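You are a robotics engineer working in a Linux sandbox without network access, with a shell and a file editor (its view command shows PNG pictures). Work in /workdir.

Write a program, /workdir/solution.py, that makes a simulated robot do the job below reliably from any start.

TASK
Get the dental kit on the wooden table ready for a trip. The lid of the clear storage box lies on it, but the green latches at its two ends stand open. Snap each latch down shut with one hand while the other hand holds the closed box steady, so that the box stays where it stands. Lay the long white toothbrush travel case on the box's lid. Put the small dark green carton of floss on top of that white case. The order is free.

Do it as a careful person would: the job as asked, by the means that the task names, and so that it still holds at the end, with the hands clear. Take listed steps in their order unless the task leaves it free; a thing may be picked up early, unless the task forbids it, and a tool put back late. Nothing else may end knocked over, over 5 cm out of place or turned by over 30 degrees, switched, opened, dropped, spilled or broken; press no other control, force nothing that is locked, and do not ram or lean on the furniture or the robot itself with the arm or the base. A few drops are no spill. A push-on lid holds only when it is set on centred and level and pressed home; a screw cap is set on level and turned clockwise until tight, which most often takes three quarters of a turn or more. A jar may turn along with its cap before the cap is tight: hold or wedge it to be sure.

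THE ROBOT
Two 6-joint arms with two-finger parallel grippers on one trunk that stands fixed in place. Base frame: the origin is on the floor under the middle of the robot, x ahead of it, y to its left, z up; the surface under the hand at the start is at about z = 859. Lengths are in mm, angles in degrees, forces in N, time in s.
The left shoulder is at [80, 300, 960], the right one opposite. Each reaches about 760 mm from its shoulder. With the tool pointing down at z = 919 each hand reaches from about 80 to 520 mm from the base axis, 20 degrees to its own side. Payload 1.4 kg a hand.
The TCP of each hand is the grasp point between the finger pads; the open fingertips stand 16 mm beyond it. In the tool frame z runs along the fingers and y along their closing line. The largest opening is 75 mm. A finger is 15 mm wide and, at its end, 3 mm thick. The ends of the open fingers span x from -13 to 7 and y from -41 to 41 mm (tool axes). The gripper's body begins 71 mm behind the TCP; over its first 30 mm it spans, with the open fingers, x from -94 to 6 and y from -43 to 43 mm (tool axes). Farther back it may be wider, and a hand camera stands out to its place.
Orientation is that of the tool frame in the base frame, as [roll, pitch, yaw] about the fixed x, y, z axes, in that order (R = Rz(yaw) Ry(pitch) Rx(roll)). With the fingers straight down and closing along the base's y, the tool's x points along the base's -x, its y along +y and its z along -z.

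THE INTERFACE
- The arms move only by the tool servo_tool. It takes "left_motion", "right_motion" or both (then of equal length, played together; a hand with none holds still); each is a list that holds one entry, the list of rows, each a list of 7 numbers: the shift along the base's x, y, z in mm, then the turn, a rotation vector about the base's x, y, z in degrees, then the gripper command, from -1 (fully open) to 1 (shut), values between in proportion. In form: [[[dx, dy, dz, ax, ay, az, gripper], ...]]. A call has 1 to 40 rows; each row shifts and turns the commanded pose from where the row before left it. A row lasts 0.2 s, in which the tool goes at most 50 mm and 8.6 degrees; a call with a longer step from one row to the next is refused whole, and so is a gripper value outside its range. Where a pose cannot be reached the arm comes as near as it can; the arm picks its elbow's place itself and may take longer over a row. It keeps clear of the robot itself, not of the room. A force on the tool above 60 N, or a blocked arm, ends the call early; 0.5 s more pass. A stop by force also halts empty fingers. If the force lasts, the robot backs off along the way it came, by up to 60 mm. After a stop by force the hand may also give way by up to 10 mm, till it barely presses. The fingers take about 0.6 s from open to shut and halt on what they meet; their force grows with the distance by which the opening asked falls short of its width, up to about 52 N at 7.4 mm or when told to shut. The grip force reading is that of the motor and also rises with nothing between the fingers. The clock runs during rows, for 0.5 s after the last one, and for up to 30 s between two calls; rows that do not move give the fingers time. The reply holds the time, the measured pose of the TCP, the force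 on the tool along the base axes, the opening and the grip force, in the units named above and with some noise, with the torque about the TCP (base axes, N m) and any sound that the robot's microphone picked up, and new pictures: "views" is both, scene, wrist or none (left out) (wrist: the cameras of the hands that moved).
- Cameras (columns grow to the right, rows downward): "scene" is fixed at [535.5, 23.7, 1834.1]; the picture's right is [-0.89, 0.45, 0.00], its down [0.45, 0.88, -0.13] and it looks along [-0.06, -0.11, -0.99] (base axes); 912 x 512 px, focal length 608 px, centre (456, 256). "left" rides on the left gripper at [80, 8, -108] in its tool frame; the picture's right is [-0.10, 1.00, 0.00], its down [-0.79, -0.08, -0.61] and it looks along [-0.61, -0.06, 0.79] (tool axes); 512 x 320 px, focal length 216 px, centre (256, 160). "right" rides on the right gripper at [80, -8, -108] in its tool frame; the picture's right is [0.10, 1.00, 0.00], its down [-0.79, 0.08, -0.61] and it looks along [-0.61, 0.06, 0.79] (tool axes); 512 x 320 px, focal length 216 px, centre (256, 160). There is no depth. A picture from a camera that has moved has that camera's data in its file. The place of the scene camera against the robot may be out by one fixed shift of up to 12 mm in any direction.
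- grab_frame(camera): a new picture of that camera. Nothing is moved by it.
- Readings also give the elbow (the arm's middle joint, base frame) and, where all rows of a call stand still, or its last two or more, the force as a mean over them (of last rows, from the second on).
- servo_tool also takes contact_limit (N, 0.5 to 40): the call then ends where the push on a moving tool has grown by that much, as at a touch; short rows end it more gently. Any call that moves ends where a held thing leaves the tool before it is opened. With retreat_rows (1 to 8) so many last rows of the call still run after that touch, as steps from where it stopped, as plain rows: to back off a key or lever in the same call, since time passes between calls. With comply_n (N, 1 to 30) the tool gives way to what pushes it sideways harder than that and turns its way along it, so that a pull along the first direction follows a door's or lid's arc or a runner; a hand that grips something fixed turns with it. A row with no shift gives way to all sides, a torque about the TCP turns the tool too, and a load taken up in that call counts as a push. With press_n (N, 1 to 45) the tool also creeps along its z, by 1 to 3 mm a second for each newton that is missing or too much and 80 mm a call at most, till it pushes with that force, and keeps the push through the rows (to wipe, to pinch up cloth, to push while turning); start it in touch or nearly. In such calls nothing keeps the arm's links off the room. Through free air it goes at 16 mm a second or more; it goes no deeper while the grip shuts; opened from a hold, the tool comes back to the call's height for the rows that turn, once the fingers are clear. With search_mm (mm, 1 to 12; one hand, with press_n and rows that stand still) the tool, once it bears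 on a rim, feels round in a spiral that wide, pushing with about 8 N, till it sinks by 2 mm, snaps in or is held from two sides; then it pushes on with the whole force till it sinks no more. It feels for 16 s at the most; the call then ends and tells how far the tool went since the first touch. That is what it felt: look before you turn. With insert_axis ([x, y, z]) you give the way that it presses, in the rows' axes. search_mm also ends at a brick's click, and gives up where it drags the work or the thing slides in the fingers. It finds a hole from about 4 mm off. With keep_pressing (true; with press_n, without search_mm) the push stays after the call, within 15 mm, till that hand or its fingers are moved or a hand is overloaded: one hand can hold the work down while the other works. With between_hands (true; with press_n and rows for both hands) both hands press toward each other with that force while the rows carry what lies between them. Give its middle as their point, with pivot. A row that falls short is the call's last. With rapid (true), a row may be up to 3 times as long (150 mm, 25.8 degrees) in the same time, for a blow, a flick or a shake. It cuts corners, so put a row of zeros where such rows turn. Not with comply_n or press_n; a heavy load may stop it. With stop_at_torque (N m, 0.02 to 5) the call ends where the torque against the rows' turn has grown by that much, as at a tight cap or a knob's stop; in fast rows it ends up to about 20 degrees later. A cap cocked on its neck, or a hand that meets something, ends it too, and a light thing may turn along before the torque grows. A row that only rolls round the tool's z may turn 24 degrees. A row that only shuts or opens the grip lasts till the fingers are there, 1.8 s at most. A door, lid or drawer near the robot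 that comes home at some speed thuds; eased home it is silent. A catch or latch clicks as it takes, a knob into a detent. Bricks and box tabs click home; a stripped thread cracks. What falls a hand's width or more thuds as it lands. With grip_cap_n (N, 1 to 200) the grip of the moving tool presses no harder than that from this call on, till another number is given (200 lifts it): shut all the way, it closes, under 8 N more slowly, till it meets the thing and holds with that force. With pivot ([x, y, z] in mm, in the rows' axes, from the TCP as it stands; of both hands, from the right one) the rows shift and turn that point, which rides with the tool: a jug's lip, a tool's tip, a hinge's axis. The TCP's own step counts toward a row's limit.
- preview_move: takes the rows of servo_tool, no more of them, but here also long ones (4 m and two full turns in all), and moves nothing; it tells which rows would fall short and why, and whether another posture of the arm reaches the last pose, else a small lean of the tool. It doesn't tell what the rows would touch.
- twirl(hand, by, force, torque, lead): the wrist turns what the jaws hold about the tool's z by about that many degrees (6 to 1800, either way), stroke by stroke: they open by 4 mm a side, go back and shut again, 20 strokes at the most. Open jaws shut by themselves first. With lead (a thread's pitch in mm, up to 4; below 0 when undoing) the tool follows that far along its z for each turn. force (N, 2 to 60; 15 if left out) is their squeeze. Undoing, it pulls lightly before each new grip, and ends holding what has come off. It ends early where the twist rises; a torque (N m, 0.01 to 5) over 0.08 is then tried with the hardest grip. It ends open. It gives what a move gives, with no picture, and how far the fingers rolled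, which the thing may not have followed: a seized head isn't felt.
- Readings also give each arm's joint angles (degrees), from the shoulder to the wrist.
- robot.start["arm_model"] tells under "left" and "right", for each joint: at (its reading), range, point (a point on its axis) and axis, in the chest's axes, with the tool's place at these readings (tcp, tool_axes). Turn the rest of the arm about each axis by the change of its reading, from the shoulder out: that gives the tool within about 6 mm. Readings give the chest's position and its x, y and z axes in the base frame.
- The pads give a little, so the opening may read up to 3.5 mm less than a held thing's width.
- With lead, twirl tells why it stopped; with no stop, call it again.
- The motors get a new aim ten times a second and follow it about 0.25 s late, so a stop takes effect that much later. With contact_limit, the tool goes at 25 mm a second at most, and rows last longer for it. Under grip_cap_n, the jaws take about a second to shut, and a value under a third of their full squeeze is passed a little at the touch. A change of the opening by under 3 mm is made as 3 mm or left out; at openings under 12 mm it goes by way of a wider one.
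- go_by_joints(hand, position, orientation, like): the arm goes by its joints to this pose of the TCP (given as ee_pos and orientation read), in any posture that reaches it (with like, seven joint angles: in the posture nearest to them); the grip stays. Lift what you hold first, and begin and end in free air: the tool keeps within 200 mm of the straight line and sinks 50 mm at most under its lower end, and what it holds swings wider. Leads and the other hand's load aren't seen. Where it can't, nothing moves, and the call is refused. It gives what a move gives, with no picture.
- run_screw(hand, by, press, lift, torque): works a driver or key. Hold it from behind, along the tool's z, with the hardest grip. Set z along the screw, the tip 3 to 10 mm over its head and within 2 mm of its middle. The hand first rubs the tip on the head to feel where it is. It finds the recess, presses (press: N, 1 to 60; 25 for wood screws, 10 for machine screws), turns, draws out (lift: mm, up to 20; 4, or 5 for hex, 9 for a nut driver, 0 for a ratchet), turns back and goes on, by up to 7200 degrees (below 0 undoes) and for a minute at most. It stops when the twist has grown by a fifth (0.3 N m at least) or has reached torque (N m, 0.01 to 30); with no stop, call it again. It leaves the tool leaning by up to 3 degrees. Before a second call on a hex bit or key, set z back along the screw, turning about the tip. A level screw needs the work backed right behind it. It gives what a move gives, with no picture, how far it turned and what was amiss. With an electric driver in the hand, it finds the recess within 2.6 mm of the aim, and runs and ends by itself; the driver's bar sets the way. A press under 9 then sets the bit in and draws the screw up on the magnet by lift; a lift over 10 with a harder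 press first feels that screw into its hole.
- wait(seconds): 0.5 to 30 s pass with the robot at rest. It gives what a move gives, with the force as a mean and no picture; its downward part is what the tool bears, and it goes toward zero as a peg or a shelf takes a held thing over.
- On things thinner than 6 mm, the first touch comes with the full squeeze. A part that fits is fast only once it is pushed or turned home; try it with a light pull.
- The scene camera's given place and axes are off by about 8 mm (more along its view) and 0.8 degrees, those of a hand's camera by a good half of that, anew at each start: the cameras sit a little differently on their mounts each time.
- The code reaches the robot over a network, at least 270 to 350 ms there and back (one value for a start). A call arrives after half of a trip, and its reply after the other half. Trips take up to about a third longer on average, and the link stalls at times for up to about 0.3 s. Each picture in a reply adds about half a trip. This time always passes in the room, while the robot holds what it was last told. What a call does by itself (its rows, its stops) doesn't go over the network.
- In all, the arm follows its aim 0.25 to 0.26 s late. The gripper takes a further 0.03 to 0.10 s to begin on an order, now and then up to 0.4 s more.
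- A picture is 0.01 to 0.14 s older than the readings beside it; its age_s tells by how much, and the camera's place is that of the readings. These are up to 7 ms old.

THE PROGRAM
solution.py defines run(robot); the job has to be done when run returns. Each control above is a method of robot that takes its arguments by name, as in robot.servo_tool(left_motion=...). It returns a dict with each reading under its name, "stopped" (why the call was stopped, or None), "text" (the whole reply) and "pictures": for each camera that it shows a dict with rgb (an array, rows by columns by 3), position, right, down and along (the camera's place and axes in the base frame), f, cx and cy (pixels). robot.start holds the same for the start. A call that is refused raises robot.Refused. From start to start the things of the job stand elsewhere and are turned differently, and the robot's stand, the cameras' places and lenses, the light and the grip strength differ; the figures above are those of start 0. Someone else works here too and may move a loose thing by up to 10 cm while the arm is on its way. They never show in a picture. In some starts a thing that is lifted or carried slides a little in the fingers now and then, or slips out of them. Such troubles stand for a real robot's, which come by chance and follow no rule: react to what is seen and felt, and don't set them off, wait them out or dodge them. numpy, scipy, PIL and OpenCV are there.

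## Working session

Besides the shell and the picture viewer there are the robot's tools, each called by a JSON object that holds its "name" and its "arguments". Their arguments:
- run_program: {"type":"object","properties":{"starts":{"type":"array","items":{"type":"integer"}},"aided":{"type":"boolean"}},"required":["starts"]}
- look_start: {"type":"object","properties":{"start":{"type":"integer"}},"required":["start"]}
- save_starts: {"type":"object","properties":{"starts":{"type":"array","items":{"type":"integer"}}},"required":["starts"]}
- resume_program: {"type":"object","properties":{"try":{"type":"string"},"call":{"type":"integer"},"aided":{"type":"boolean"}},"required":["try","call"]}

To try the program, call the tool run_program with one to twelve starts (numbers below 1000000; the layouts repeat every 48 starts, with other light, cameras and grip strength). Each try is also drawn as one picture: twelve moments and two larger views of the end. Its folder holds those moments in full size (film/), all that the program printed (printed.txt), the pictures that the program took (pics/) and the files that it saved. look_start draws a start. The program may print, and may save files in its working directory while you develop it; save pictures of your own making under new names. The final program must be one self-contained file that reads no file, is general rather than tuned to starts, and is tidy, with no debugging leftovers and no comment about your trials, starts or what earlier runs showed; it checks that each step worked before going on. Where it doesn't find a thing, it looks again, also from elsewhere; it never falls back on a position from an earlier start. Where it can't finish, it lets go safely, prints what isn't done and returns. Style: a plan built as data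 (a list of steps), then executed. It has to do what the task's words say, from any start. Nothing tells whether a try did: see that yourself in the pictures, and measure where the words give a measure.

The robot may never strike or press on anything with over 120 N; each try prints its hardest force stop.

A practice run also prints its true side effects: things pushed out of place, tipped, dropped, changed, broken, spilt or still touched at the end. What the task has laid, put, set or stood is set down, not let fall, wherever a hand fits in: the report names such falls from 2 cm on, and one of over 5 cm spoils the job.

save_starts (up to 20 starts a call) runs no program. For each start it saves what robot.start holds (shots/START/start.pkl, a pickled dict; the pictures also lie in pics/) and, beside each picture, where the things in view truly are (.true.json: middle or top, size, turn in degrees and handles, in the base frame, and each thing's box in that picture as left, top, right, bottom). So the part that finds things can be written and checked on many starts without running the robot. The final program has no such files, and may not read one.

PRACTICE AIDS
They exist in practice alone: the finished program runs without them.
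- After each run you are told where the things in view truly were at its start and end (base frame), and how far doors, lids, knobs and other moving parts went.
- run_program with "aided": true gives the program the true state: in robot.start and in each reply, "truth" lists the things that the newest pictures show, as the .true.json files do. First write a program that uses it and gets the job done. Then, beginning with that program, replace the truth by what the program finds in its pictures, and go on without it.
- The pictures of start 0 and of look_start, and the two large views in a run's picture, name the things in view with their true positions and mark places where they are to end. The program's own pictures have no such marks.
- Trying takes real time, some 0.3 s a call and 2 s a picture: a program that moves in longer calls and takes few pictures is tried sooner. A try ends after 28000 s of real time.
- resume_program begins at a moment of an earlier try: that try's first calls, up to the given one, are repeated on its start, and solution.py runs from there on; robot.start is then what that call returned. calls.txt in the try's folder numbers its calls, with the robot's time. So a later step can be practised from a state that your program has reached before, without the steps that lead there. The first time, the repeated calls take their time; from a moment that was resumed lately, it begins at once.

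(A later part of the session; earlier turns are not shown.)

View /workdir/dev/z.png

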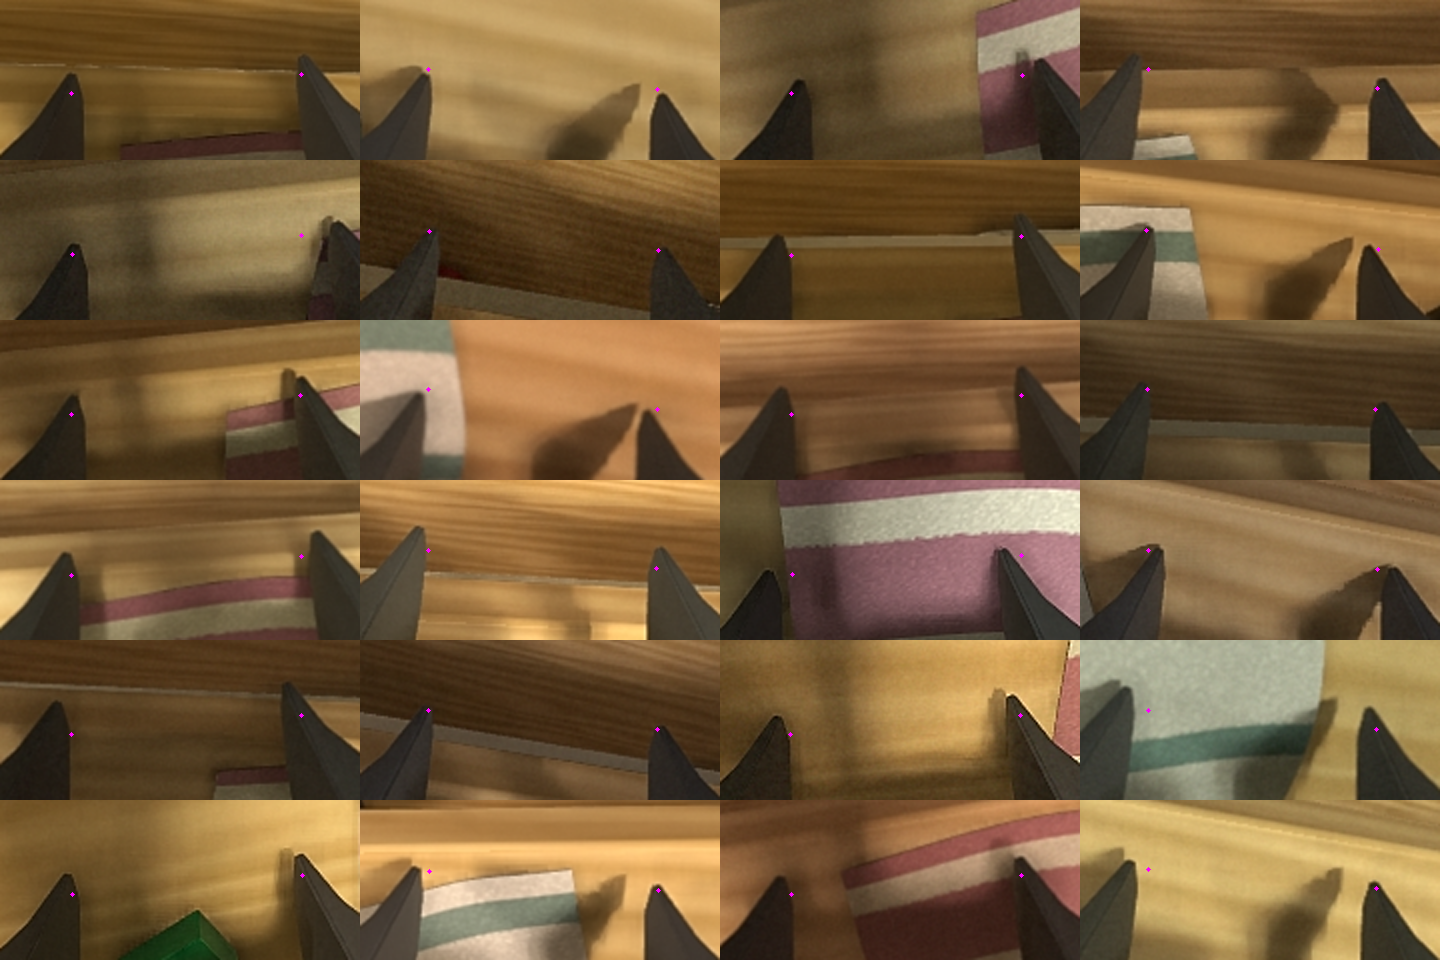

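```bash
cd /workdir; ls; ls dev runs; cat dev/lib0.py; echo ------; cat dev/e3.py
```

```text
dev
pics
runs
shots
solution.py
start0
dev:
a1.py
a2.py
a3.py
a4.py
col.py
col2.py
e1.py
e2.py
e3.py
e4.py
fits.pkl
fits2.pkl
geo.py
lib0.py
m0.png
m1.png
m2.png
m3.png
m4.png
mont.py
summ.py
summ2.py
tips.py
vis0.py
z.png

runs:
003_start0
004_start0
004_start14
004_start4
005_start0
006_start0
007_start0
import pickle, time
import numpy as np, cv2
from scipy.spatial.transform import Rotation as Rot
def unit(v):
    v=np.asarray(v,float); return v/np.linalg.norm(v,axis=-1,keepdims=True)
DOWN=np.diag([-1.,1,-1])
def ori(az=0,tilt=0,roll=0):
    return Rot.from_euler('z',az,degrees=True).as_matrix()@Rot.from_euler('y',-tilt,degrees=True).as_matrix()@Rot.from_euler('z',roll,degrees=True).as_matrix()@DOWN
class Bot:
    def __init__(s,robot):
        s.r=robot; s.last=robot.start; s.log=[('start',robot.start)]
        s.cmd={h:s.pose(h) for h in ('left','right')}
        s.g={'left':-1,'right':-1}
    def say(s,*a): print(*a,file=open('log.txt','a'))
    def pose(s,h):
        return np.array(s.last[h+'_ee_pos'],float),Rot.from_euler('xyz',s.last[h+'_orientation'],degrees=True).as_matrix()
    def note(s,tag,rep):
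        s.log.append((tag,rep))
        if 'left_ee_pos' in rep:
            s.last=rep
    def show(s,tag,hs):
        r=s.last
        for h in hs:
            p,R=s.pose(h); e=Rot.from_matrix(R@s.cmd[h][1].T).as_rotvec(degrees=True)
            s.say(tag,h[0],'t',r['t'],'p',p,'err',(p-s.cmd[h][0]).round(1),e.round(1),'F',r[h+'_force'],'w',r[h+'_gripper_width'],r['stopped'],r.get('sound',''))
    def move(s,tag='',step=30,turn=7,hold=0,grip=None,opts={},**goals):
        n=1
        if grip: s.g.update(grip)
        for h,(p,R) in goals.items():
            rv=Rot.from_matrix(R@s.cmd[h][1].T).as_rotvec(degrees=True)
            n=max(n,int(np.ceil(np.linalg.norm(np.array(p)-s.cmd[h][0])/step)),int(np.ceil(np.linalg.norm(rv)/turn)))
        kw={}
        for h,(p,R) in goals.items():
            rv=Rot.from_matrix(R@s.cmd[h][1].T).as_rotvec(degrees=True)
            row=[*((np.array(p)-s.cmd[h][0])/n),*(rv/n),s.g[h]]
            kw[h+'_motion']=[[list(map(float,row))]*n+[[0,0,0,0,0,0,s.g[h]]]*hold]
            s.cmd[h]=(np.array(p,float),R)
        rep=s.r.servo_tool(**kw,**opts); s.note(tag,rep); s.show(tag,goals); return rep
    def grab(s,c,tag=''):
        rep=s.r.grab_frame(camera=c); s.note(tag+c,rep); return rep
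    def save(s):
        pickle.dump(s.log,open('log.pkl','wb'))
def truth(rep):
    t=rep['truth']
    if isinstance(t,dict): t=t.get('things',t)
    return {x['name']:x for x in t}
def rot(ax,deg):
    deg=np.asarray(deg,float)
    return Rot.from_euler(ax,deg.reshape(-1,1),degrees=True).as_matrix().reshape(deg.shape+(3,3))
L1,L2,EOFF=264.,np.hypot(245,60),np.degrees(np.arctan2(60,245))
WT=np.array([44,0,166.3]); LO=np.array([-148,-88,14,-88,2,-118.]); HI=np.array([173,118,175,88,178,118.])
def fk(h,q,links=False):
    s=1 if h=='right' else -1; q=np.asarray(q,float)
    A=rot('z',s*q[...,0]); S=np.array([60,-300.*s,960])+A@[20,0,0]
    B=A@rot('y',q[...,1]); E=S+B@[0,0,264]
    C=B@rot('y',q[...,2]-90); J=E+C@[245,0,60]
    D=C@rot('y',q[...,3]-90); W=J+D@[0,0,-74]
    R=D@rot('x',-s*(q[...,4]-90))@rot('z',-s*q[...,5])@DOWN
    if links: return S,E,J,W,A,D,R
    return W+R@WT,R
def ik(h,p,R):
    s=1 if h=='right' else -1
    W=np.asarray(p,float)-R@WT-[60,-300.*s,960]
    az=np.degrees(np.arctan2(W[...,1],W[...,0])); M=rot('z',-az)@R@DOWN
    a=np.arctan2(M[...,0,2],M[...,2,2]); b=-np.arcsin(np.clip(M[...,1,2],-1,1)); c=np.arctan2(M[...,1,0],M[...,1,1])
    r=np.hypot(W[...,0],W[...,1])+74*np.sin(a)-20; z=W[...,2]+74*np.cos(a)
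    ce=(r*r+z*z-L1*L1-L2*L2)/(2*L1*L2); e=np.arccos(np.clip(ce,-1,1))
    q1=np.degrees(np.arctan2(r,z)-np.arctan2(L2*np.sin(e),L1+L2*np.cos(e))); q2=np.degrees(e)+EOFF
    return np.stack([s*az,q1,q2,np.degrees(a)-q1-q2+180,90-s*np.degrees(b),-s*np.degrees(c)],-1)
def margin(q): return np.minimum(q-LO-[0,0,12,0,0,0],HI-q).min(-1)
def joints(r,h): return np.delete(np.array(r[h+'_joint angles']),2)
def jmove(b,tag,opts={},grip=None,**goals):
    if grip: b.g.update(grip)
    Q={h:(ik(h,*b.cmd[h]),ik(h,*g)) for h,g in goals.items()}
    for n in range(2,40):
        kw={};ok=True
        for h,(q0,q1) in Q.items():
            P,R=fk(h,np.linspace(q0,q1,n+1)); dp=np.diff(P,axis=0); dr=Rot.from_matrix(R[1:]@R[:-1].transpose(0,2,1)).as_rotvec(degrees=True)
            ok&=np.linalg.norm(dp,axis=1).max()<40 and np.linalg.norm(dr,axis=1).max()<8
            kw[h+'_motion']=[np.c_[dp,dr,np.full(n,b.g[h])].tolist()+[[0,0,0,0,0,0,b.g[h]]]]
        if ok:break
    for h,g in goals.items(): b.cmd[h]=(np.array(g[0],float),g[1])
    rep=b.r.servo_tool(**kw,**opts); b.note(tag,rep); b.show(tag,goals); return rep
def jacob(h,q,pt=(0,0,0)):
    P,R=fk(h,np.vstack([q,q+.01*np.eye(6)])); P=P+R@np.array(pt,float)
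    return np.vstack([(P[1:]-P[0]).T/1000,Rot.from_matrix(R[1:]@R[0].T).as_rotvec().T])/np.radians(.01)
------
KP=np.array([80,80,80,10,10,10.])
def forced(h,p,R,F):
    q=ik(h,p,R); return fk(h,q+np.degrees(jacob(h,q,(0,0,14))[:3].T@F/KP))
def run(robot):
    b=Bot(robot); Z=np.array([0,0,1.])
    def st(tag,r):
        T=truth(r); ex=[l for l in r['text'].split('\n') if not l.startswith(('left_','right_','chest','t:','left joints','right joints'))]
        o=[]
        for k in (h,oo):
            p,R=b.pose(k); o+=[((p+R[:,2]*16-pv)@np.array([n,u,Z]).T).round(0),(np.array([n,u,Z])@r[k+'_force']).round(0)]
        print(tag,*o,[T[k]['now'] for k in T if 'latch' in k],[(T[k]['centre'],T[k]['yaw']) for k in ('clear storage box',) if k in T],ex,file=open('st.txt','a'))
    try:
        b.move('up',left=([330,320,1020],ori(0,15)),right=([330,-320,1020],ori(0,15)),grip={'left':1,'right':1},opts=dict(views='scene'))
        for h,o,nm,off in (('left','right','front',np.array([-6,3,3.])),('right','left','back',np.array([-6,-6,-3.]))):
            oo=o; T=truth(b.last); c=np.array(T['clear box lid']['centre'])
            pv=np.array(T[f'clear box {nm} latch']['pivot']); n=unit((pv-c)*[1,1,0]); u=np.cross(Z,n); s=1 if h=='left' else -1
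            Rh=Rot.from_rotvec(-u*20,degrees=True).as_matrix()@ori(14,20,0); ph=c-n*50+Z*3-Rh[:,2]*16
            R=Rot.from_rotvec(u*35,degrees=True).as_matrix()@ori(14,25,0)
            tip=lambda r,z: pv+n*r+Z*z-R[:,2]*16-off
            jmove(b,'above',**{o:(ph+Z*25,Rh),h:(tip(20,35),R)},opts=dict(views='both'))
            st('touch',b.move('touch',**{o:forced(o,ph,Rh,-5*Z)},step=8,hold=2))
            ph,Rh=b.pose(o)
            st('press',b.move('press',**{o:forced(o,ph,Rh,-22*Z)},step=10,hold=2))
            for k,(r,z) in enumerate([(20,0),(20,-15),(18,-24),(8,-22)]):
                st((r,z),b.move(f'{r},{z}',**{h:(tip(r,z),R)},step=4,hold=2))
            p,R=b.pose(h)
            for F in range(8,37,3):
                rep=b.move('F',**{h:forced(h,p,R,-n*F-Z*F*.15),o:forced(o,ph,Rh,-22*Z+n*F*.6)},step=6,hold=2); st(F,rep)
                if truth(rep)[f'clear box {nm} latch']['now']<3: break
            b.grab(h)
            st('rel',b.move('rel',**{h:(p,R),o:forced(o,ph,Rh,-22*Z)},step=15))
            st('back',b.move('back',**{h:(p+n*20,R),o:(ph,Rh)},step=15))
            st('up',b.move('up',**{h:(p+n*20+Z*70,R),o:(ph+Z*50,Rh)},step=20,opts=dict(views='both')))
        jmove(b,'park',opts=dict(views='scene'),left=([250,480,1050],ori(40,20)),right=([250,-480,1050],ori(-40,20)))
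    finally:
        b.save()
```

```bash
cd /workdir; cat dev/vis0.py; echo -----; cat dev/col2.py; echo ----; cat dev/tips.py; echo; cat dev/mont.py
```

```text
import sys; sys.path.insert(0,'dev')
from lib0 import *
from scipy import ndimage as ndi
from scipy.optimize import least_squares
np.set_printoptions(suppress=True,precision=2,linewidth=220)
WOOD=np.array([.75,.60,.38])
def balance(rgb):
    f=rgb.astype(np.float32)/255; H=cv2.cvtColor(f,cv2.COLOR_RGB2HSV)
    m=(H[...,0]>22)&(H[...,0]<56)&(H[...,1]>.36)&(H[...,1]<.75)&(H[...,2]>.3)
    px=f[m]; v=px.max(1); w=np.median(px[v>np.median(v)],0)
    return (f*(WOOD/w)).astype(np.float32)
def masks(f):
    H=cv2.cvtColor(cv2.GaussianBlur(f,(0,0),.6),cv2.COLOR_RGB2HSV); h,s,v=H.transpose(2,0,1)
    return dict(latch=(h>58)&(h<95)&(s>.52)&(v>.12),floss=(h>105)&(h<168)&(s>.5)&(v>.09),loz=((h<16)|(h>350))&(s>.68)&(v>.15),case=(s<.31)&(v>.4),dark=(v<.27)&(s<.5))
def cuboid(a,b):
    return np.array([[x,y,z] for x in (a[0],b[0]) for y in (a[1],b[1]) for z in (a[2],b[2])],float)
def case_pts(w,l,h,n=3.0,ch=2.):
    t=np.radians(np.arange(0,360,15)+7.5); sx=np.sign(np.cos(t))*abs(np.cos(t))**(2/n); sz=np.sign(np.sin(t))*abs(np.sin(t))**(2/n)
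    return np.concatenate([np.c_[sx*(w/2-c),np.full(len(t),s*(l/2-e)),sz*(h/2-c)] for s in(1,-1) for c,e in((0,ch),(ch,0))])
def models(T,lp=(38,0,29,2,8,5),cp=(3,2)):
    M=[]
    a,b=[np.array(T[f'clear box {k} latch']['pivot']) for k in('front','back')]
    c=(a+b+2*np.array(T['clear box lid']['centre']))/4; c[2]=a[2]
    d=sum(np.array(T['clear box front latch'][k]).ravel()-np.array(T['clear box back latch'][k]).ravel() for k in('pivot','centre','handles')); n=unit(d); u=np.cross(n,[0,0,1])
    for s in(1,-1):
        M.append(('latch',c+s*127.6*n+lp[5]*u+cuboid((-lp[0],lp[1],lp[3]),(lp[0],lp[2],lp[4]))@np.array([u,s*n,[0,0,1]])))
    for k,nm in(('floss','mint floss pack'),('loz','throat lozenges pack'),('case','toothbrush travel case')):
        t=T[nm]; s=np.array(t['size'])/2
        P=cuboid(-s,s) if k!='case' else case_pts(*t['size'],*cp)
        M.append((k,P@rot('z',t['yaw']).T+t['centre']))
    return M
def cam(p): return np.array(p['position']),Rot.from_matrix(np.array([p['right'],p['down'],p['along']]).T).as_matrix()
def proj(X,c,C,p):
    q=(X-c)@C; return q[:,:2]/np.maximum(q[:,2:],1)*p['f']+[p['cx']-.5,p['cy']-.5]
def samp(im,P):
    return cv2.remap(im,P[...,0].astype(np.float32),P[...,1].astype(np.float32),cv2.INTER_LINEAR,borderMode=cv2.BORDER_REPLICATE)
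def edges(uv,f,blob,hid,reach):
    I=cv2.convexHull(uv.astype(np.float32),returnPoints=False).ravel(); J=np.roll(I,-1)
    ln=np.linalg.norm(uv[J]-uv[I],axis=1); cs=np.r_[0,np.cumsum(ln)]; s=(np.arange(48)+.5)/48*cs[-1]
    k=np.searchsorted(cs,s)-1; w=(s-cs[k])/ln[k]; i,j=I[k],J[k]
    P=uv[i]*(1-w[:,None])+uv[j]*w[:,None]; N=unit(uv[j]-uv[i])[:,::-1]*[1,-1]; N*=np.sign(((P-uv.mean(0))*N).sum(1))[:,None]
    t=np.arange(-reach,reach+.1,.5); m=samp(blob,P[:,None]+t[:,None]*N[:,None])>.5
    cr=m[:,:-1]&~m[:,1:]; cost=np.where(cr,abs(t[:-1]),1e9); e=cost.argmin(1); ok=cost.min(1)<1e8
    Q=P+(t[e]+.25)[:,None]*N
    t2=np.arange(-2.5,2.6,.5); L=Q[:,None]+t2[:,None]*N[:,None]; col=samp(f,L); ok&=samp(hid,L).max(1)<.5
    a,b=col[:,:2].mean(1),col[:,-2:].mean(1); d=a-b; al=np.clip(((col-b[:,None])*d[:,None]).sum(2)/((d*d).sum(1)[:,None]+1e-6),0,1)
    Q=Q+((al.mean(1)-.5)*5.5)[:,None]*N
    return i[ok],j[ok],w[ok],Q[ok],N[ok]
def prep(p):
    f=balance(p['rgb']); ms=masks(f)
    n,lab=cv2.connectedComponents(cv2.morphologyEx(ms['dark'].astype(np.uint8),cv2.MORPH_OPEN,np.ones((3,3))))
    hid=(lab==lab[310,256])&(lab>0) if f.shape[0]==320 else lab<0
    hid[:2]=hid[-2:]=1; hid[:,:2]=hid[:,-2:]=1
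    return f,ms,hid.astype(np.float32)
def pickblob(m,uv,hid,maxd=45):
    pm=np.zeros(m.shape,np.uint8); cv2.fillConvexPoly(pm,cv2.convexHull(np.clip(uv,-3000,3000).astype(np.int32)),1); full=cv2.contourArea(cv2.convexHull(uv.astype(np.float32))); pm=(pm>0)&(hid<.5)
    if pm.sum()<max(60,.3*full): return None
    c=np.array(ndi.center_of_mass(pm))[::-1]
    n,lab,st,ce=cv2.connectedComponentsWithStats(cv2.morphologyEx(ndi.binary_fill_holes(m).astype(np.uint8),cv2.MORPH_OPEN,np.ones((3,3))))
    if n<2: return None
    cost=np.linalg.norm(ce[1:]-c,axis=1)/maxd+abs(np.log(st[1:,4]/pm.sum())); k=cost.argmin()
    if cost[k]>1.1: return None
    return (lab==k+1).astype(np.float32),ce[k+1]-c
def fitcam(p,M,draw=None):
    f,ms,hid=prep(p); c0,C0=cam(p); x=np.zeros(6)
    def pose(x): return c0+x[:3],Rot.from_rotvec(x[3:],degrees=True).as_matrix()@C0
    B=[(k,X,pickblob(ms[n],proj(X,c0,C0,p),hid)) for k,(n,X) in enumerate(M) if ((X-c0)@C0)[:,2].min()>20]; B=[b for b in B if b[2]]
    if not B: return None
    for it,reach in enumerate((12,10,6,4,3)):
        E=[(k,X,edges(proj(X,*pose(x),p)+(sh if it==0 else 0),f,bl,hid,reach)) for k,X,(bl,sh) in B]
        X3=np.concatenate([X[i]*(1-w[:,None])+X[j]*w[:,None] for _,X,(i,j,w,Q,N) in E]); Q=np.concatenate([e[2][3] for e in E]); N=np.concatenate([e[2][4] for e in E])
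        r=least_squares(lambda x:np.r_[((proj(X3,*pose(x),p)-Q)*N).sum(1),x[:3]/40,x[3:]/10],x,loss='soft_l1' if it<2 else 'cauchy',f_scale=.7); x=r.x
    if draw is not None:
        im=cv2.resize(p['rgb'],None,fx=2,fy=2,interpolation=cv2.INTER_CUBIC)
        for n,X in M: cv2.polylines(im,[cv2.convexHull((np.clip(proj(X,*pose(x),p),-2000,2000)*2*16+8).astype(np.int32))],True,(255,0,255),1,cv2.LINE_AA,4)
        for q in Q: cv2.circle(im,tuple((q*2+1).astype(int).tolist()),1,(0,0,255),-1)
        draw.append(im)
    sd=np.sqrt(np.diag(np.linalg.inv(r.jac.T@r.jac+1e-9*np.eye(6))))
    return dict(x=x,sd=sd,pose=pose(x),names=[M[b[0]][0] for b in B],res=np.median(abs(r.fun)),E=[(k,e) for k,_,e in E],p=p)
-----
import sys,json; sys.path.insert(0,'dev')
from vis0 import *
S={}; now=set(); sizes={}
for i in range(36):
    s=pickle.load(open(f'shots/{i}/start.pkl','rb')); p=s['pictures']['scene']
    g=np.array([[x,y,860] for x in range(420,750,10) for y in range(-300,300,10)]); uv=proj(g,*cam(p),p).astype(int); uv=uv[(uv>=0).all(1)&(uv<[912,512]).all(1)]
    f=p['rgb'].astype(np.float32)/255; px=f[uv[:,1],uv[:,0]]; H=cv2.cvtColor(px[None],cv2.COLOR_RGB2HSV)[0]; w=np.median(px[(H[:,0]>20)&(H[:,0]<58)&(H[:,1]>.33)&(H[:,2]>.3)],0)
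    f=cv2.GaussianBlur(f*(WOOD/w).astype(np.float32),(0,0),.7); H=cv2.cvtColor(f,cv2.COLOR_RGB2HSV)
    for t in json.load(open(f'shots/{i}/pics/000_scene.true.json'))['things']:
        l,tp,r,b=t['box']; h=H[tp:b,l:r].reshape(-1,3); n=t['name']
        if 'latch' in n: now.add(t['now'])
        if 'size' in t: sizes.setdefault(n,[]).append(t['size'])
        sel={'toothbrush travel case':(h[:,1]<.33)&(h[:,2]>.6),'guest towel':(h[:,1]<.3)&(h[:,2]>.45),'floss picks box':(h[:,1]<.25)&(h[:,2]>.66),'mint floss pack':(h[:,0]>100)&(h[:,1]>.5),'battery tester':(h[:,1]>.7),'throat lozenges pack':(h[:,1]>.72),'clear box back latch':(h[:,0]>58)&(h[:,1]>.55),'rechargeable battery':(h[:,0]>80)&(h[:,1]>.4)}.get(n)
        if sel is not None and sel.sum()>60: S.setdefault(n,[]).append(np.median(h[sel],0))
        if n=='floss picks box': S.setdefault('picks green',[]).append(np.median(h[(h[:,0]>80)&(h[:,0]<150)&(h[:,1]>.28)],0))
        if n=='guest towel':
            k=(h[:,0]>90)&(h[:,0]<190)&(h[:,2]>.3)&(h[:,1]>.15)
            if k.sum()>50: S.setdefault('towel green',[]).append(np.median(h[k],0))
for n,v in S.items():
    v=np.array(v); v[:,0]=(v[:,0]+60)%360-60; print(n,len(v),*np.percentile(v,[0,10,50,90,100],axis=0).T)
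print(now)
for n,v in sizes.items(): print(n,np.min(v,0),np.mean(v,0),np.max(v,0))
----
import sys,json; sys.path.insert(0,'dev')
from vis0 import *
tiles=[];O={'left':[],'right':[]}
for i in range(36):
    s=pickle.load(open(f'shots/{i}/start.pkl','rb'))
    for h in O:
        p=s['pictures'][h]; R=Rot.from_euler('xyz',s[h+'_orientation'],degrees=True).as_matrix(); c,C=cam(p); c=R.T@(c-s[h+'_ee_pos']); C=R.T@C
        O[h].append(np.r_[c,p['f']])
        if i<12:
            im=cv2.resize(p['rgb'][100:180,165:345],None,fx=2,fy=2,interpolation=cv2.INTER_CUBIC)
            for q in proj(np.array([[0,38.7,16],[0,-38.7,16.]]),c,C,p): cv2.circle(im,tuple(((q-[165,100])*2+.5).round().astype(int).tolist()),2,(255,0,255),-1)
            tiles.append(im)
for h in O: print(h,np.mean(O[h],0),np.std(O[h],0))
cv2.imwrite('dev/z.png',np.vstack([np.hstack(tiles[i:i+4]) for i in range(0,24,4)])[...,::-1])

import sys
from PIL import Image, ImageDraw
import os
def mont(files,out,cols=3,scale=1.0,flip=False):
    ims=[Image.open(f).convert('RGB') for f in files]
    if flip: ims=[i.rotate(180) if i.size[0]==512 else i for i in ims]
    w=int(ims[0].size[0]*scale);h=int(ims[0].size[1]*scale)
    M=Image.new('RGB',(w*cols,h*((len(ims)+cols-1)//cols)))
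    for k,(i,f) in enumerate(zip(ims,files)):
        i=i.resize((w,h),Image.LANCZOS); ImageDraw.Draw(i).text((3,3),f.split('/')[1]+' '+os.path.basename(f),fill=(255,255,0))
        M.paste(i,((k%cols)*w,(k//cols)*h))
    M.save(out)
if __name__=='__main__':
    mont(sys.argv[3:],'dev/z.png',int(sys.argv[1]),float(sys.argv[2]),True)
```

```bash
cd /workdir; sed -i "s/^        l,tp,r,b=t\['box'\]/        if 'box' not in t: continue\n        l,tp,r,b=t['box']/" dev/col2.py; python3 dev/col2.py 2>&1 | grep -v Warn | tail -40; python3 -c "
import json
for t in json.load(open('shots/0/pics/000_scene.true.json'))['things']: print({k:v for k,v in t.items() if k!='box'})
"; python3 dev/mont.py 3 0.66 shots/{0,1,6,9,11,12,13,20,24}/pics/000_scene.png
```

```text
clear box back latch 36 [69.56 72.89 76.07 78.55 79.49] [0.66 0.7  0.75 0.81 0.84] [0.52 0.56 0.61 0.69 0.74]
toothbrush travel case 36 [ 11.77  30.31  43.2   63.48 272.15] [0.03 0.05 0.14 0.21 0.24] [0.78 0.86 0.94 1.01 1.07]
mint floss pack 36 [119.48 127.05 139.66 146.32 147.9 ] [0.59 0.66 0.78 0.84 0.91] [0.15 0.23 0.44 0.67 0.72]
floss picks box 36 [23.03 34.38 50.61 56.49 88.75] [0.04 0.07 0.16 0.22 0.25] [0.76 0.79 0.85 0.9  0.95]
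picks green 36 [ 83.39  87.18  91.11  99.75 105.21] [0.33 0.36 0.4  0.45 0.49] [0.56 0.59 0.64 0.69 0.72]
throat lozenges pack 34 [-3.13  2.23  8.49 12.28 14.68] [0.79 0.82 0.88 0.92 0.94] [0.36 0.48 0.74 0.88 0.92]
guest towel 36 [24.25 28.68 40.92 45.71 50.51] [0.08 0.14 0.2  0.25 0.28] [0.52 0.62 0.7  0.78 0.87]
towel green 29 [ 91.21  92.87 102.17 168.58 185.  ] [0.15 0.16 0.18 0.23 0.3 ] [0.34 0.37 0.47 0.53 0.58]
battery tester 20 [39.35 40.59 42.88 44.44 46.61] [0.76 0.78 0.82 0.89 0.91] [0.63 0.67 0.7  0.77 0.79]
rechargeable battery 50 [ 90.21  94.53  99.41 102.12 103.64] [0.51 0.54 0.58 0.64 0.66] [0.5  0.54 0.58 0.62 0.64]
{90.0}
clear storage box [150. 262.  70.] [150. 262.  70.] [150. 262.  70.]
toothbrush travel case [ 49. 187.  32.] [ 50.58 194.11  32.97] [ 52. 200.  34.]
clear box lid [160. 262.  11.] [160. 262.  11.] [160. 262.  11.]
mint floss pack [43. 28. 19.] [44.25 29.03 19.31] [46. 30. 20.]
floss picks box [100. 110.  30.] [100. 110.  30.] [100. 110.  30.]
toothbrush [ 12. 184.  18.] [ 12. 184.  18.] [ 12. 184.  18.]
throat lozenges pack [47. 23. 39.] [49.58 23.94 41.64] [52. 25. 44.]
whitening strips box [95. 70. 30.] [95. 70. 30.] [95. 70. 30.]
battery tester [89. 62. 22.] [89. 62. 22.] [89. 62. 22.]
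rechargeable battery [14. 50. 14.] [14. 50. 14.] [14. 50. 14.]
battery dish [200.  80.  18.] [200.  80.  18.] [200.  80.  18.]
{'name': 'clear storage box', 'centre': [530.0, -64.0, 894.0], 'size': [150.0, 262.0, 70.0], 'yaw': -166.0, 'tilt': 0, 'foot_top_z': [859.0, 929.0]}
{'name': 'clear box front latch', 'centre': [501.0, 75.0, 941.0], 'handles': [[499.0, 82.0, 944.0]], 'moves': 'turns', 'axis': [0.97, 0.24, 0.0], 'pivot': [499.0, 60.0, 936.0], 'now': 90.0, 'shut_open': [0.0, 90.0]}
{'name': 'clear box back latch', 'centre': [568.0, -200.0, 941.0], 'handles': [[570.0, -208.0, 944.0]], 'moves': 'turns', 'axis': [-0.97, -0.24, 0.0], 'pivot': [560.0, -188.0, 936.0], 'now': 90.0, 'shut_open': [0.0, 90.0]}
{'name': 'toothbrush travel case', 'centre': [553.0, -347.0, 875.0], 'size': [49.0, 187.0, 32.0], 'yaw': 84.0, 'tilt': 0, 'foot_top_z': [859.0, 891.0]}
{'name': 'clear box lid', 'centre': [530.0, -64.0, 935.0], 'size': [160.0, 262.0, 11.0], 'yaw': -166.0, 'tilt': 0, 'foot_top_z': [929.0, 940.0]}
{'name': 'mint floss pack', 'centre': [471.0, 200.0, 868.0], 'size': [45.0, 30.0, 19.0], 'yaw': -138.0, 'tilt': 0, 'foot_top_z': [859.0, 878.0]}
{'name': 'floss picks box', 'centre': [539.0, -103.0, 878.0], 'size': [100.0, 110.0, 30.0], 'yaw': -166.0, 'tilt': 0, 'foot_top_z': [863.0, 893.0]}
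{'name': 'toothbrush', 'centre': [562.0, -69.0, 901.0], 'size': [12.0, 184.0, 18.0], 'yaw': -166.0, 'tilt': 0, 'foot_top_z': [893.0, 910.0]}
{'name': 'throat lozenges pack', 'centre': [620.0, 112.0, 878.0], 'size': [49.0, 24.0, 39.0], 'yaw': 173.0, 'tilt': 0, 'foot_top_z': [859.0, 898.0]}
{'name': 'whitening strips box', 'centre': [499.0, 0.0, 878.0], 'size': [95.0, 70.0, 30.0], 'yaw': -166.0, 'tilt': 0, 'foot_top_z': [863.0, 893.0]}
{'name': 'guest towel', 'centre': [588.0, -559.0, 859.0], 'corners': [[808.0, -734.0, 860.0], [848.0, -445.0, 860.0], [351.0, -373.0, 860.0], [311.0, -662.0, 862.0]], 'top_z': 862.0, 'own_corners': [[351.0, -373.0, 860.0], [311.0, -662.0, 862.0], [808.0, -734.0, 860.0], [848.0, -445.0, 860.0]], 'lies_open': 1.0}
{'name': 'battery tester button', 'centre': [753.0, -289.0, 879.0], 'handles': [[753.0, -289.0, 881.0]], 'moves': 'slides', 'axis': [0.0, 0.0, -1.0], 'now': -0.0, 'shut_open': [0.0, 2.0]}
{'name': 'cotton scarf', 'centre': [708.0, 484.0, 859.0], 'corners': [[434.0, 271.0, 861.0], [929.0, 207.0, 860.0], [980.0, 701.0, 860.0], [485.0, 765.0, 860.0]], 'top_z': 862.0, 'own_corners': [[485.0, 765.0, 860.0], [434.0, 271.0, 861.0], [929.0, 207.0, 860.0], [980.0, 701.0, 860.0]], 'lies_open': 1.0}
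{'name': 'battery tester', 'centre': [771.0, -279.0, 870.0], 'size': [89.0, 62.0, 22.0], 'yaw': -105.0, 'tilt': 0, 'foot_top_z': [859.0, 881.0]}
{'name': 'rechargeable battery', 'centre': [763.0, -125.0, 870.0], 'size': [14.0, 50.0, 14.0], 'yaw': -93.0, 'tilt': 0, 'foot_top_z': [863.0, 876.0]}
{'name': 'rechargeable battery', 'centre': [767.0, -94.0, 870.0], 'size': [14.0, 50.0, 14.0], 'yaw': -97.0, 'tilt': 0, 'foot_top_z': [863.0, 876.0]}
```

View /workdir/dev/z.png

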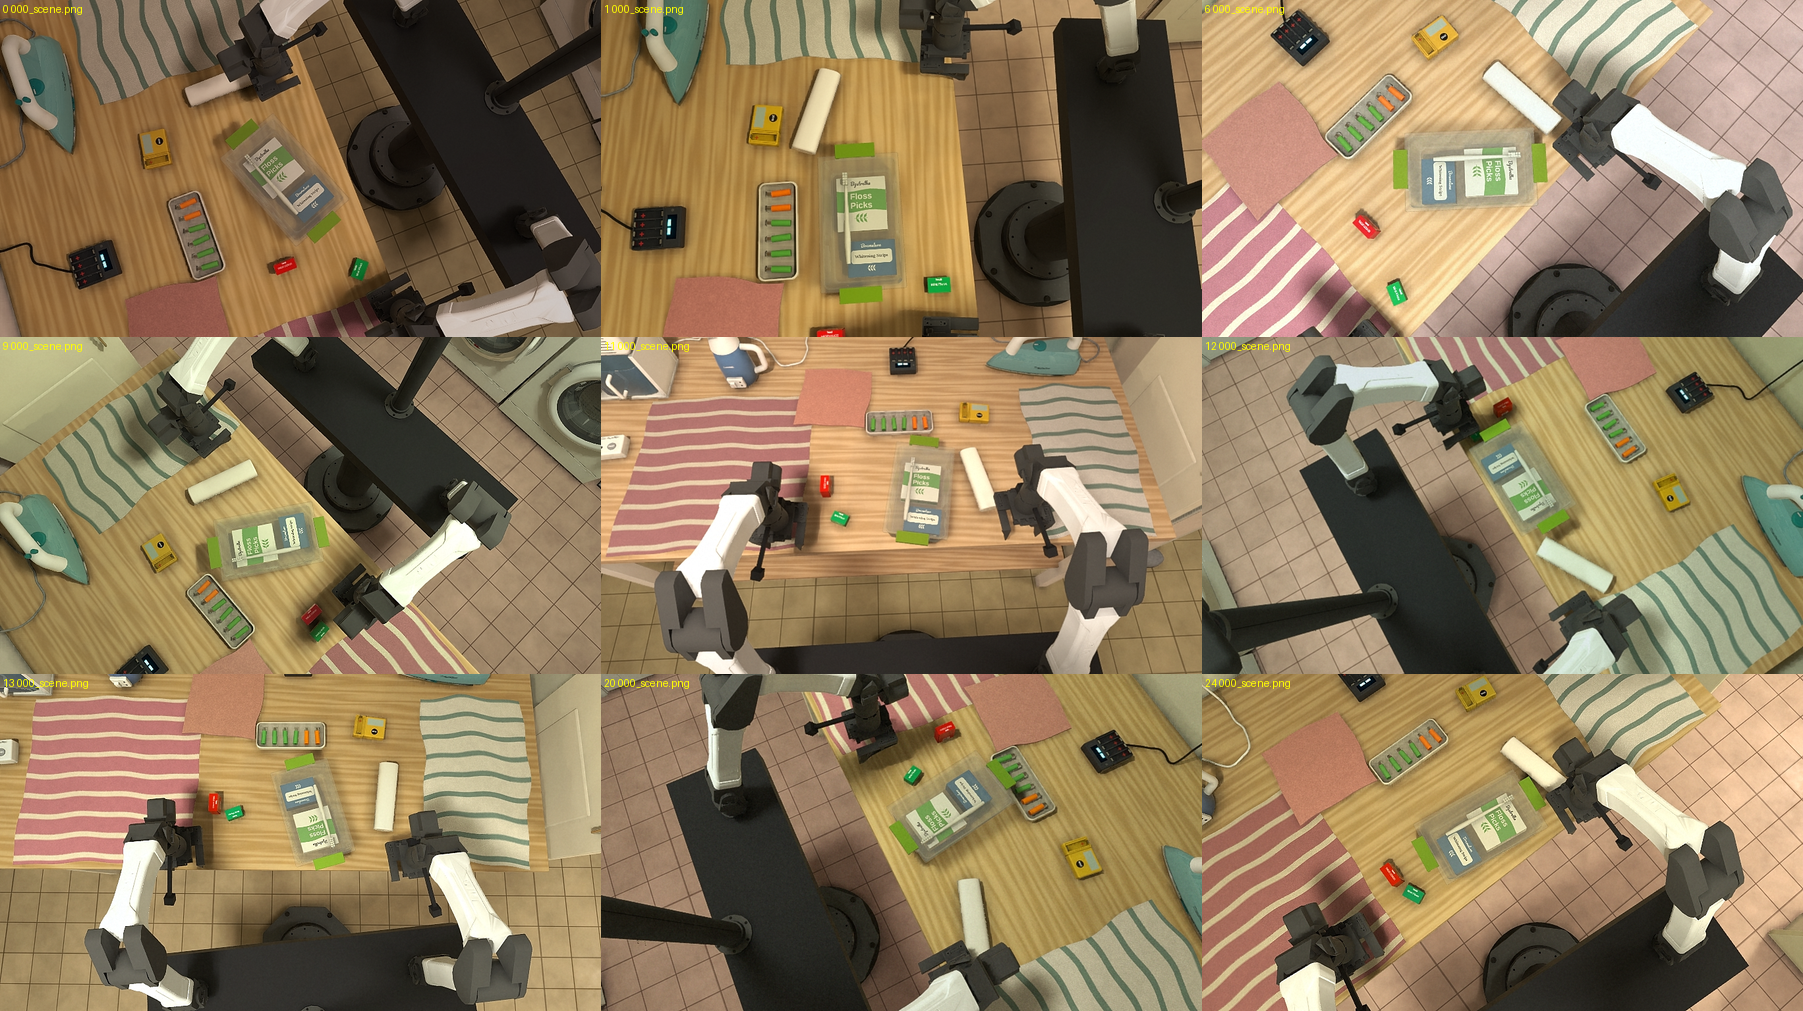

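```bash
cd /workdir; ls runs/004_start14/pics | grep png | head -40 | tr '\n' ' '; echo; ls runs/007_start0/pics | grep png | tr '\n' ' '; python3 dev/mont.py 4 0.9 $(ls runs/004_start14/pics/*left.png | sed -n '2p;5p;8p;12p') $(ls runs/004_start4/pics/*right.png | sed -n '2p;5p;8p;12p') $(ls runs/007_start0/pics/*{left,right}.png | head -8); cat dev/e2.py; python3 -c "
import pickle
s=pickle.load(open('shots/0/start.pkl','rb')); print(s.keys()); print(s['arm_model']); print({k:v for k,v in s['pictures']['left'].items() if k!='rgb'})"
```

```text
000_left.png 000_right.png 000_scene.png 002_scene.png 003_left.png 004_left.png 006_left.png 007_left.png 009_left.png 010_left.png 012_left.png 013_left.png 015_left.png 016_left.png 017_left.png 019_left.png 021_left.png 022_left.png 026_right.png 027_right.png 029_right.png 030_right.png 031_right.png 033_right.png 034_right.png 036_right.png 037_right.png 039_right.png 040_right.png 041_right.png 043_right.png 044_right.png 
000_left.png 000_right.png 000_scene.png 001_scene.png 002_left.png 002_right.png 002_scene.png 016_left.png 020_left.png 020_right.png 020_scene.png 021_left.png 021_right.png 021_scene.png 038_right.png 042_left.png 042_right.png 042_scene.png 043_scene.png def run(robot):
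    b=Bot(robot); rng=np.random.default_rng(1)
    try:
        b.move('up',left=([330,320,1020],ori(0,15)),right=([330,-320,1020],ori(0,15)))
        park={'left':([250,480,1050],ori(40,20)),'right':([250,-480,1050],ori(-40,20))}
        r=jmove(b,'park',opts=dict(views='scene'),**park)
        T=truth(r); c=np.array(T['clear box lid']['centre'])
        for h,s in (('left',1),('right',-1)):
            for k in range(14):
                while True:
                    p=c+[rng.uniform(-150,100),s*rng.uniform(-30,260),rng.uniform(50,130)]
                    az=np.degrees(np.arctan2(p[1]-300*s,p[0]-60))
                    R=rot('z',az)@rot('x',rng.uniform(-30,30))@ori(0,rng.uniform(-5,45),rng.uniform(-100,100))
                    cam=p+R@[80,0,-108]
                    tgt=c+[0,s*130,-40]
                    if margin(ik(h,p,R))>5 and cam[2]>c[2]+80 and unit(tgt-cam)@(R@unit([-.25,0,1]))>.85: break
                jmove(b,f'{h}{k}',opts=dict(views='wrist'),grip={h:1 if k>1 else -1},**{h:(p,R)})
            jmove(b,'back',**{h:park[h]})
    finally:
        b.save()
dict_keys(['stopped', 'text', 't', 'left_ee_pos', 'left_orientation', 'left_force', 'left_torque', 'left_gripper_width', 'left_grasp_force', 'left_joint angles', 'left_elbow', 'right_ee_pos', 'right_orientation', 'right_force', 'right_torque', 'right_gripper_width', 'right_grasp_force', 'right_joint angles', 'right_elbow', 'chest position', 'chest axes', 'pictures', 'arm_model'])
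{'left': {'at': [-0.31, 26.59, 0.0, 93.2, 60.08, 89.75, -0.2], 'range': [[-148.0, 173.0], [-88.0, 118.0], [0.0, 0.0], [2.0, 175.0], [-88.0, 88.0], [2.0, 178.0], [-118.0, 118.0]], 'point': [[60.0, 300.0, -40.9], [80.0, 300.1, 0.0], [80.0, 300.1, 0.0], [198.2, 300.7, 236.1], [440.6, 302.0, 166.4], [480.3, 302.2, 92.5], [440.9, 301.9, 57.1]], 'axis': [[0.0, 0.0, -1.0], [-0.0053, 1.0, 0.0], [0.0, 0.0, 0.0], [-0.0053, 1.0, 0.0], [-0.0053, 1.0, 0.0], [1.0, 0.0053, 0.0023], [-0.0023, 0.0044, 1.0]], 'slides': [False, False, False, False, False, False, False], 'tcp': [397.2, 301.2, -74.0], 'tool_axes': [[-1.0, -0.0019, -0.0023], [-0.0019, 1.0, -0.0044], [0.0023, -0.0044, -1.0]]}, 'right': {'at': [-0.29, 26.69, 0.0, 93.25, 59.78, 90.41, -0.28], 'range': [[-148.0, 173.0], [-88.0, 118.0], [0.0, 0.0], [2.0, 175.0], [-88.0, 88.0], [2.0, 178.0], [-118.0, 118.0]], 'point': [[60.0, -300.0, -40.9], [80.0, -300.1, 0.0], [80.0, -300.1, 0.0], [198.6, -300.7, 235.9], [440.8, -301.9, 165.6], [480.7, -302.1, 91.8], [441.4, -302.2, 56.3]], 'axis': [[0.0, 0.0, 1.0], [0.005, 1.0, 0.0], [0.0, 0.0, 0.0], [0.005, 1.0, 0.0], [0.005, 1.0, 0.0], [-1.0, 0.005, -0.005], [0.0049, -0.0071, -1.0]], 'slides': [False, False, False, False, False, False, False], 'tcp': [398.0, -303.1, -74.9], 'tool_axes': [[-1.0, 0.0001, -0.0049], [0.0001, 1.0, -0.0071], [0.0049, -0.0071, -1.0]]}}
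{'position': array([317.7, 308.3, 991.9]), 'right': array([ 0.0958,  0.9954, -0.0047]), 'down': array([ 0.7849, -0.0727,  0.6154]), 'along': array([ 0.6122, -0.0626, -0.7883]), 'f': 216.4, 'cx': 256.0, 'cy': 160.0, 'age_s': 0.099}
```

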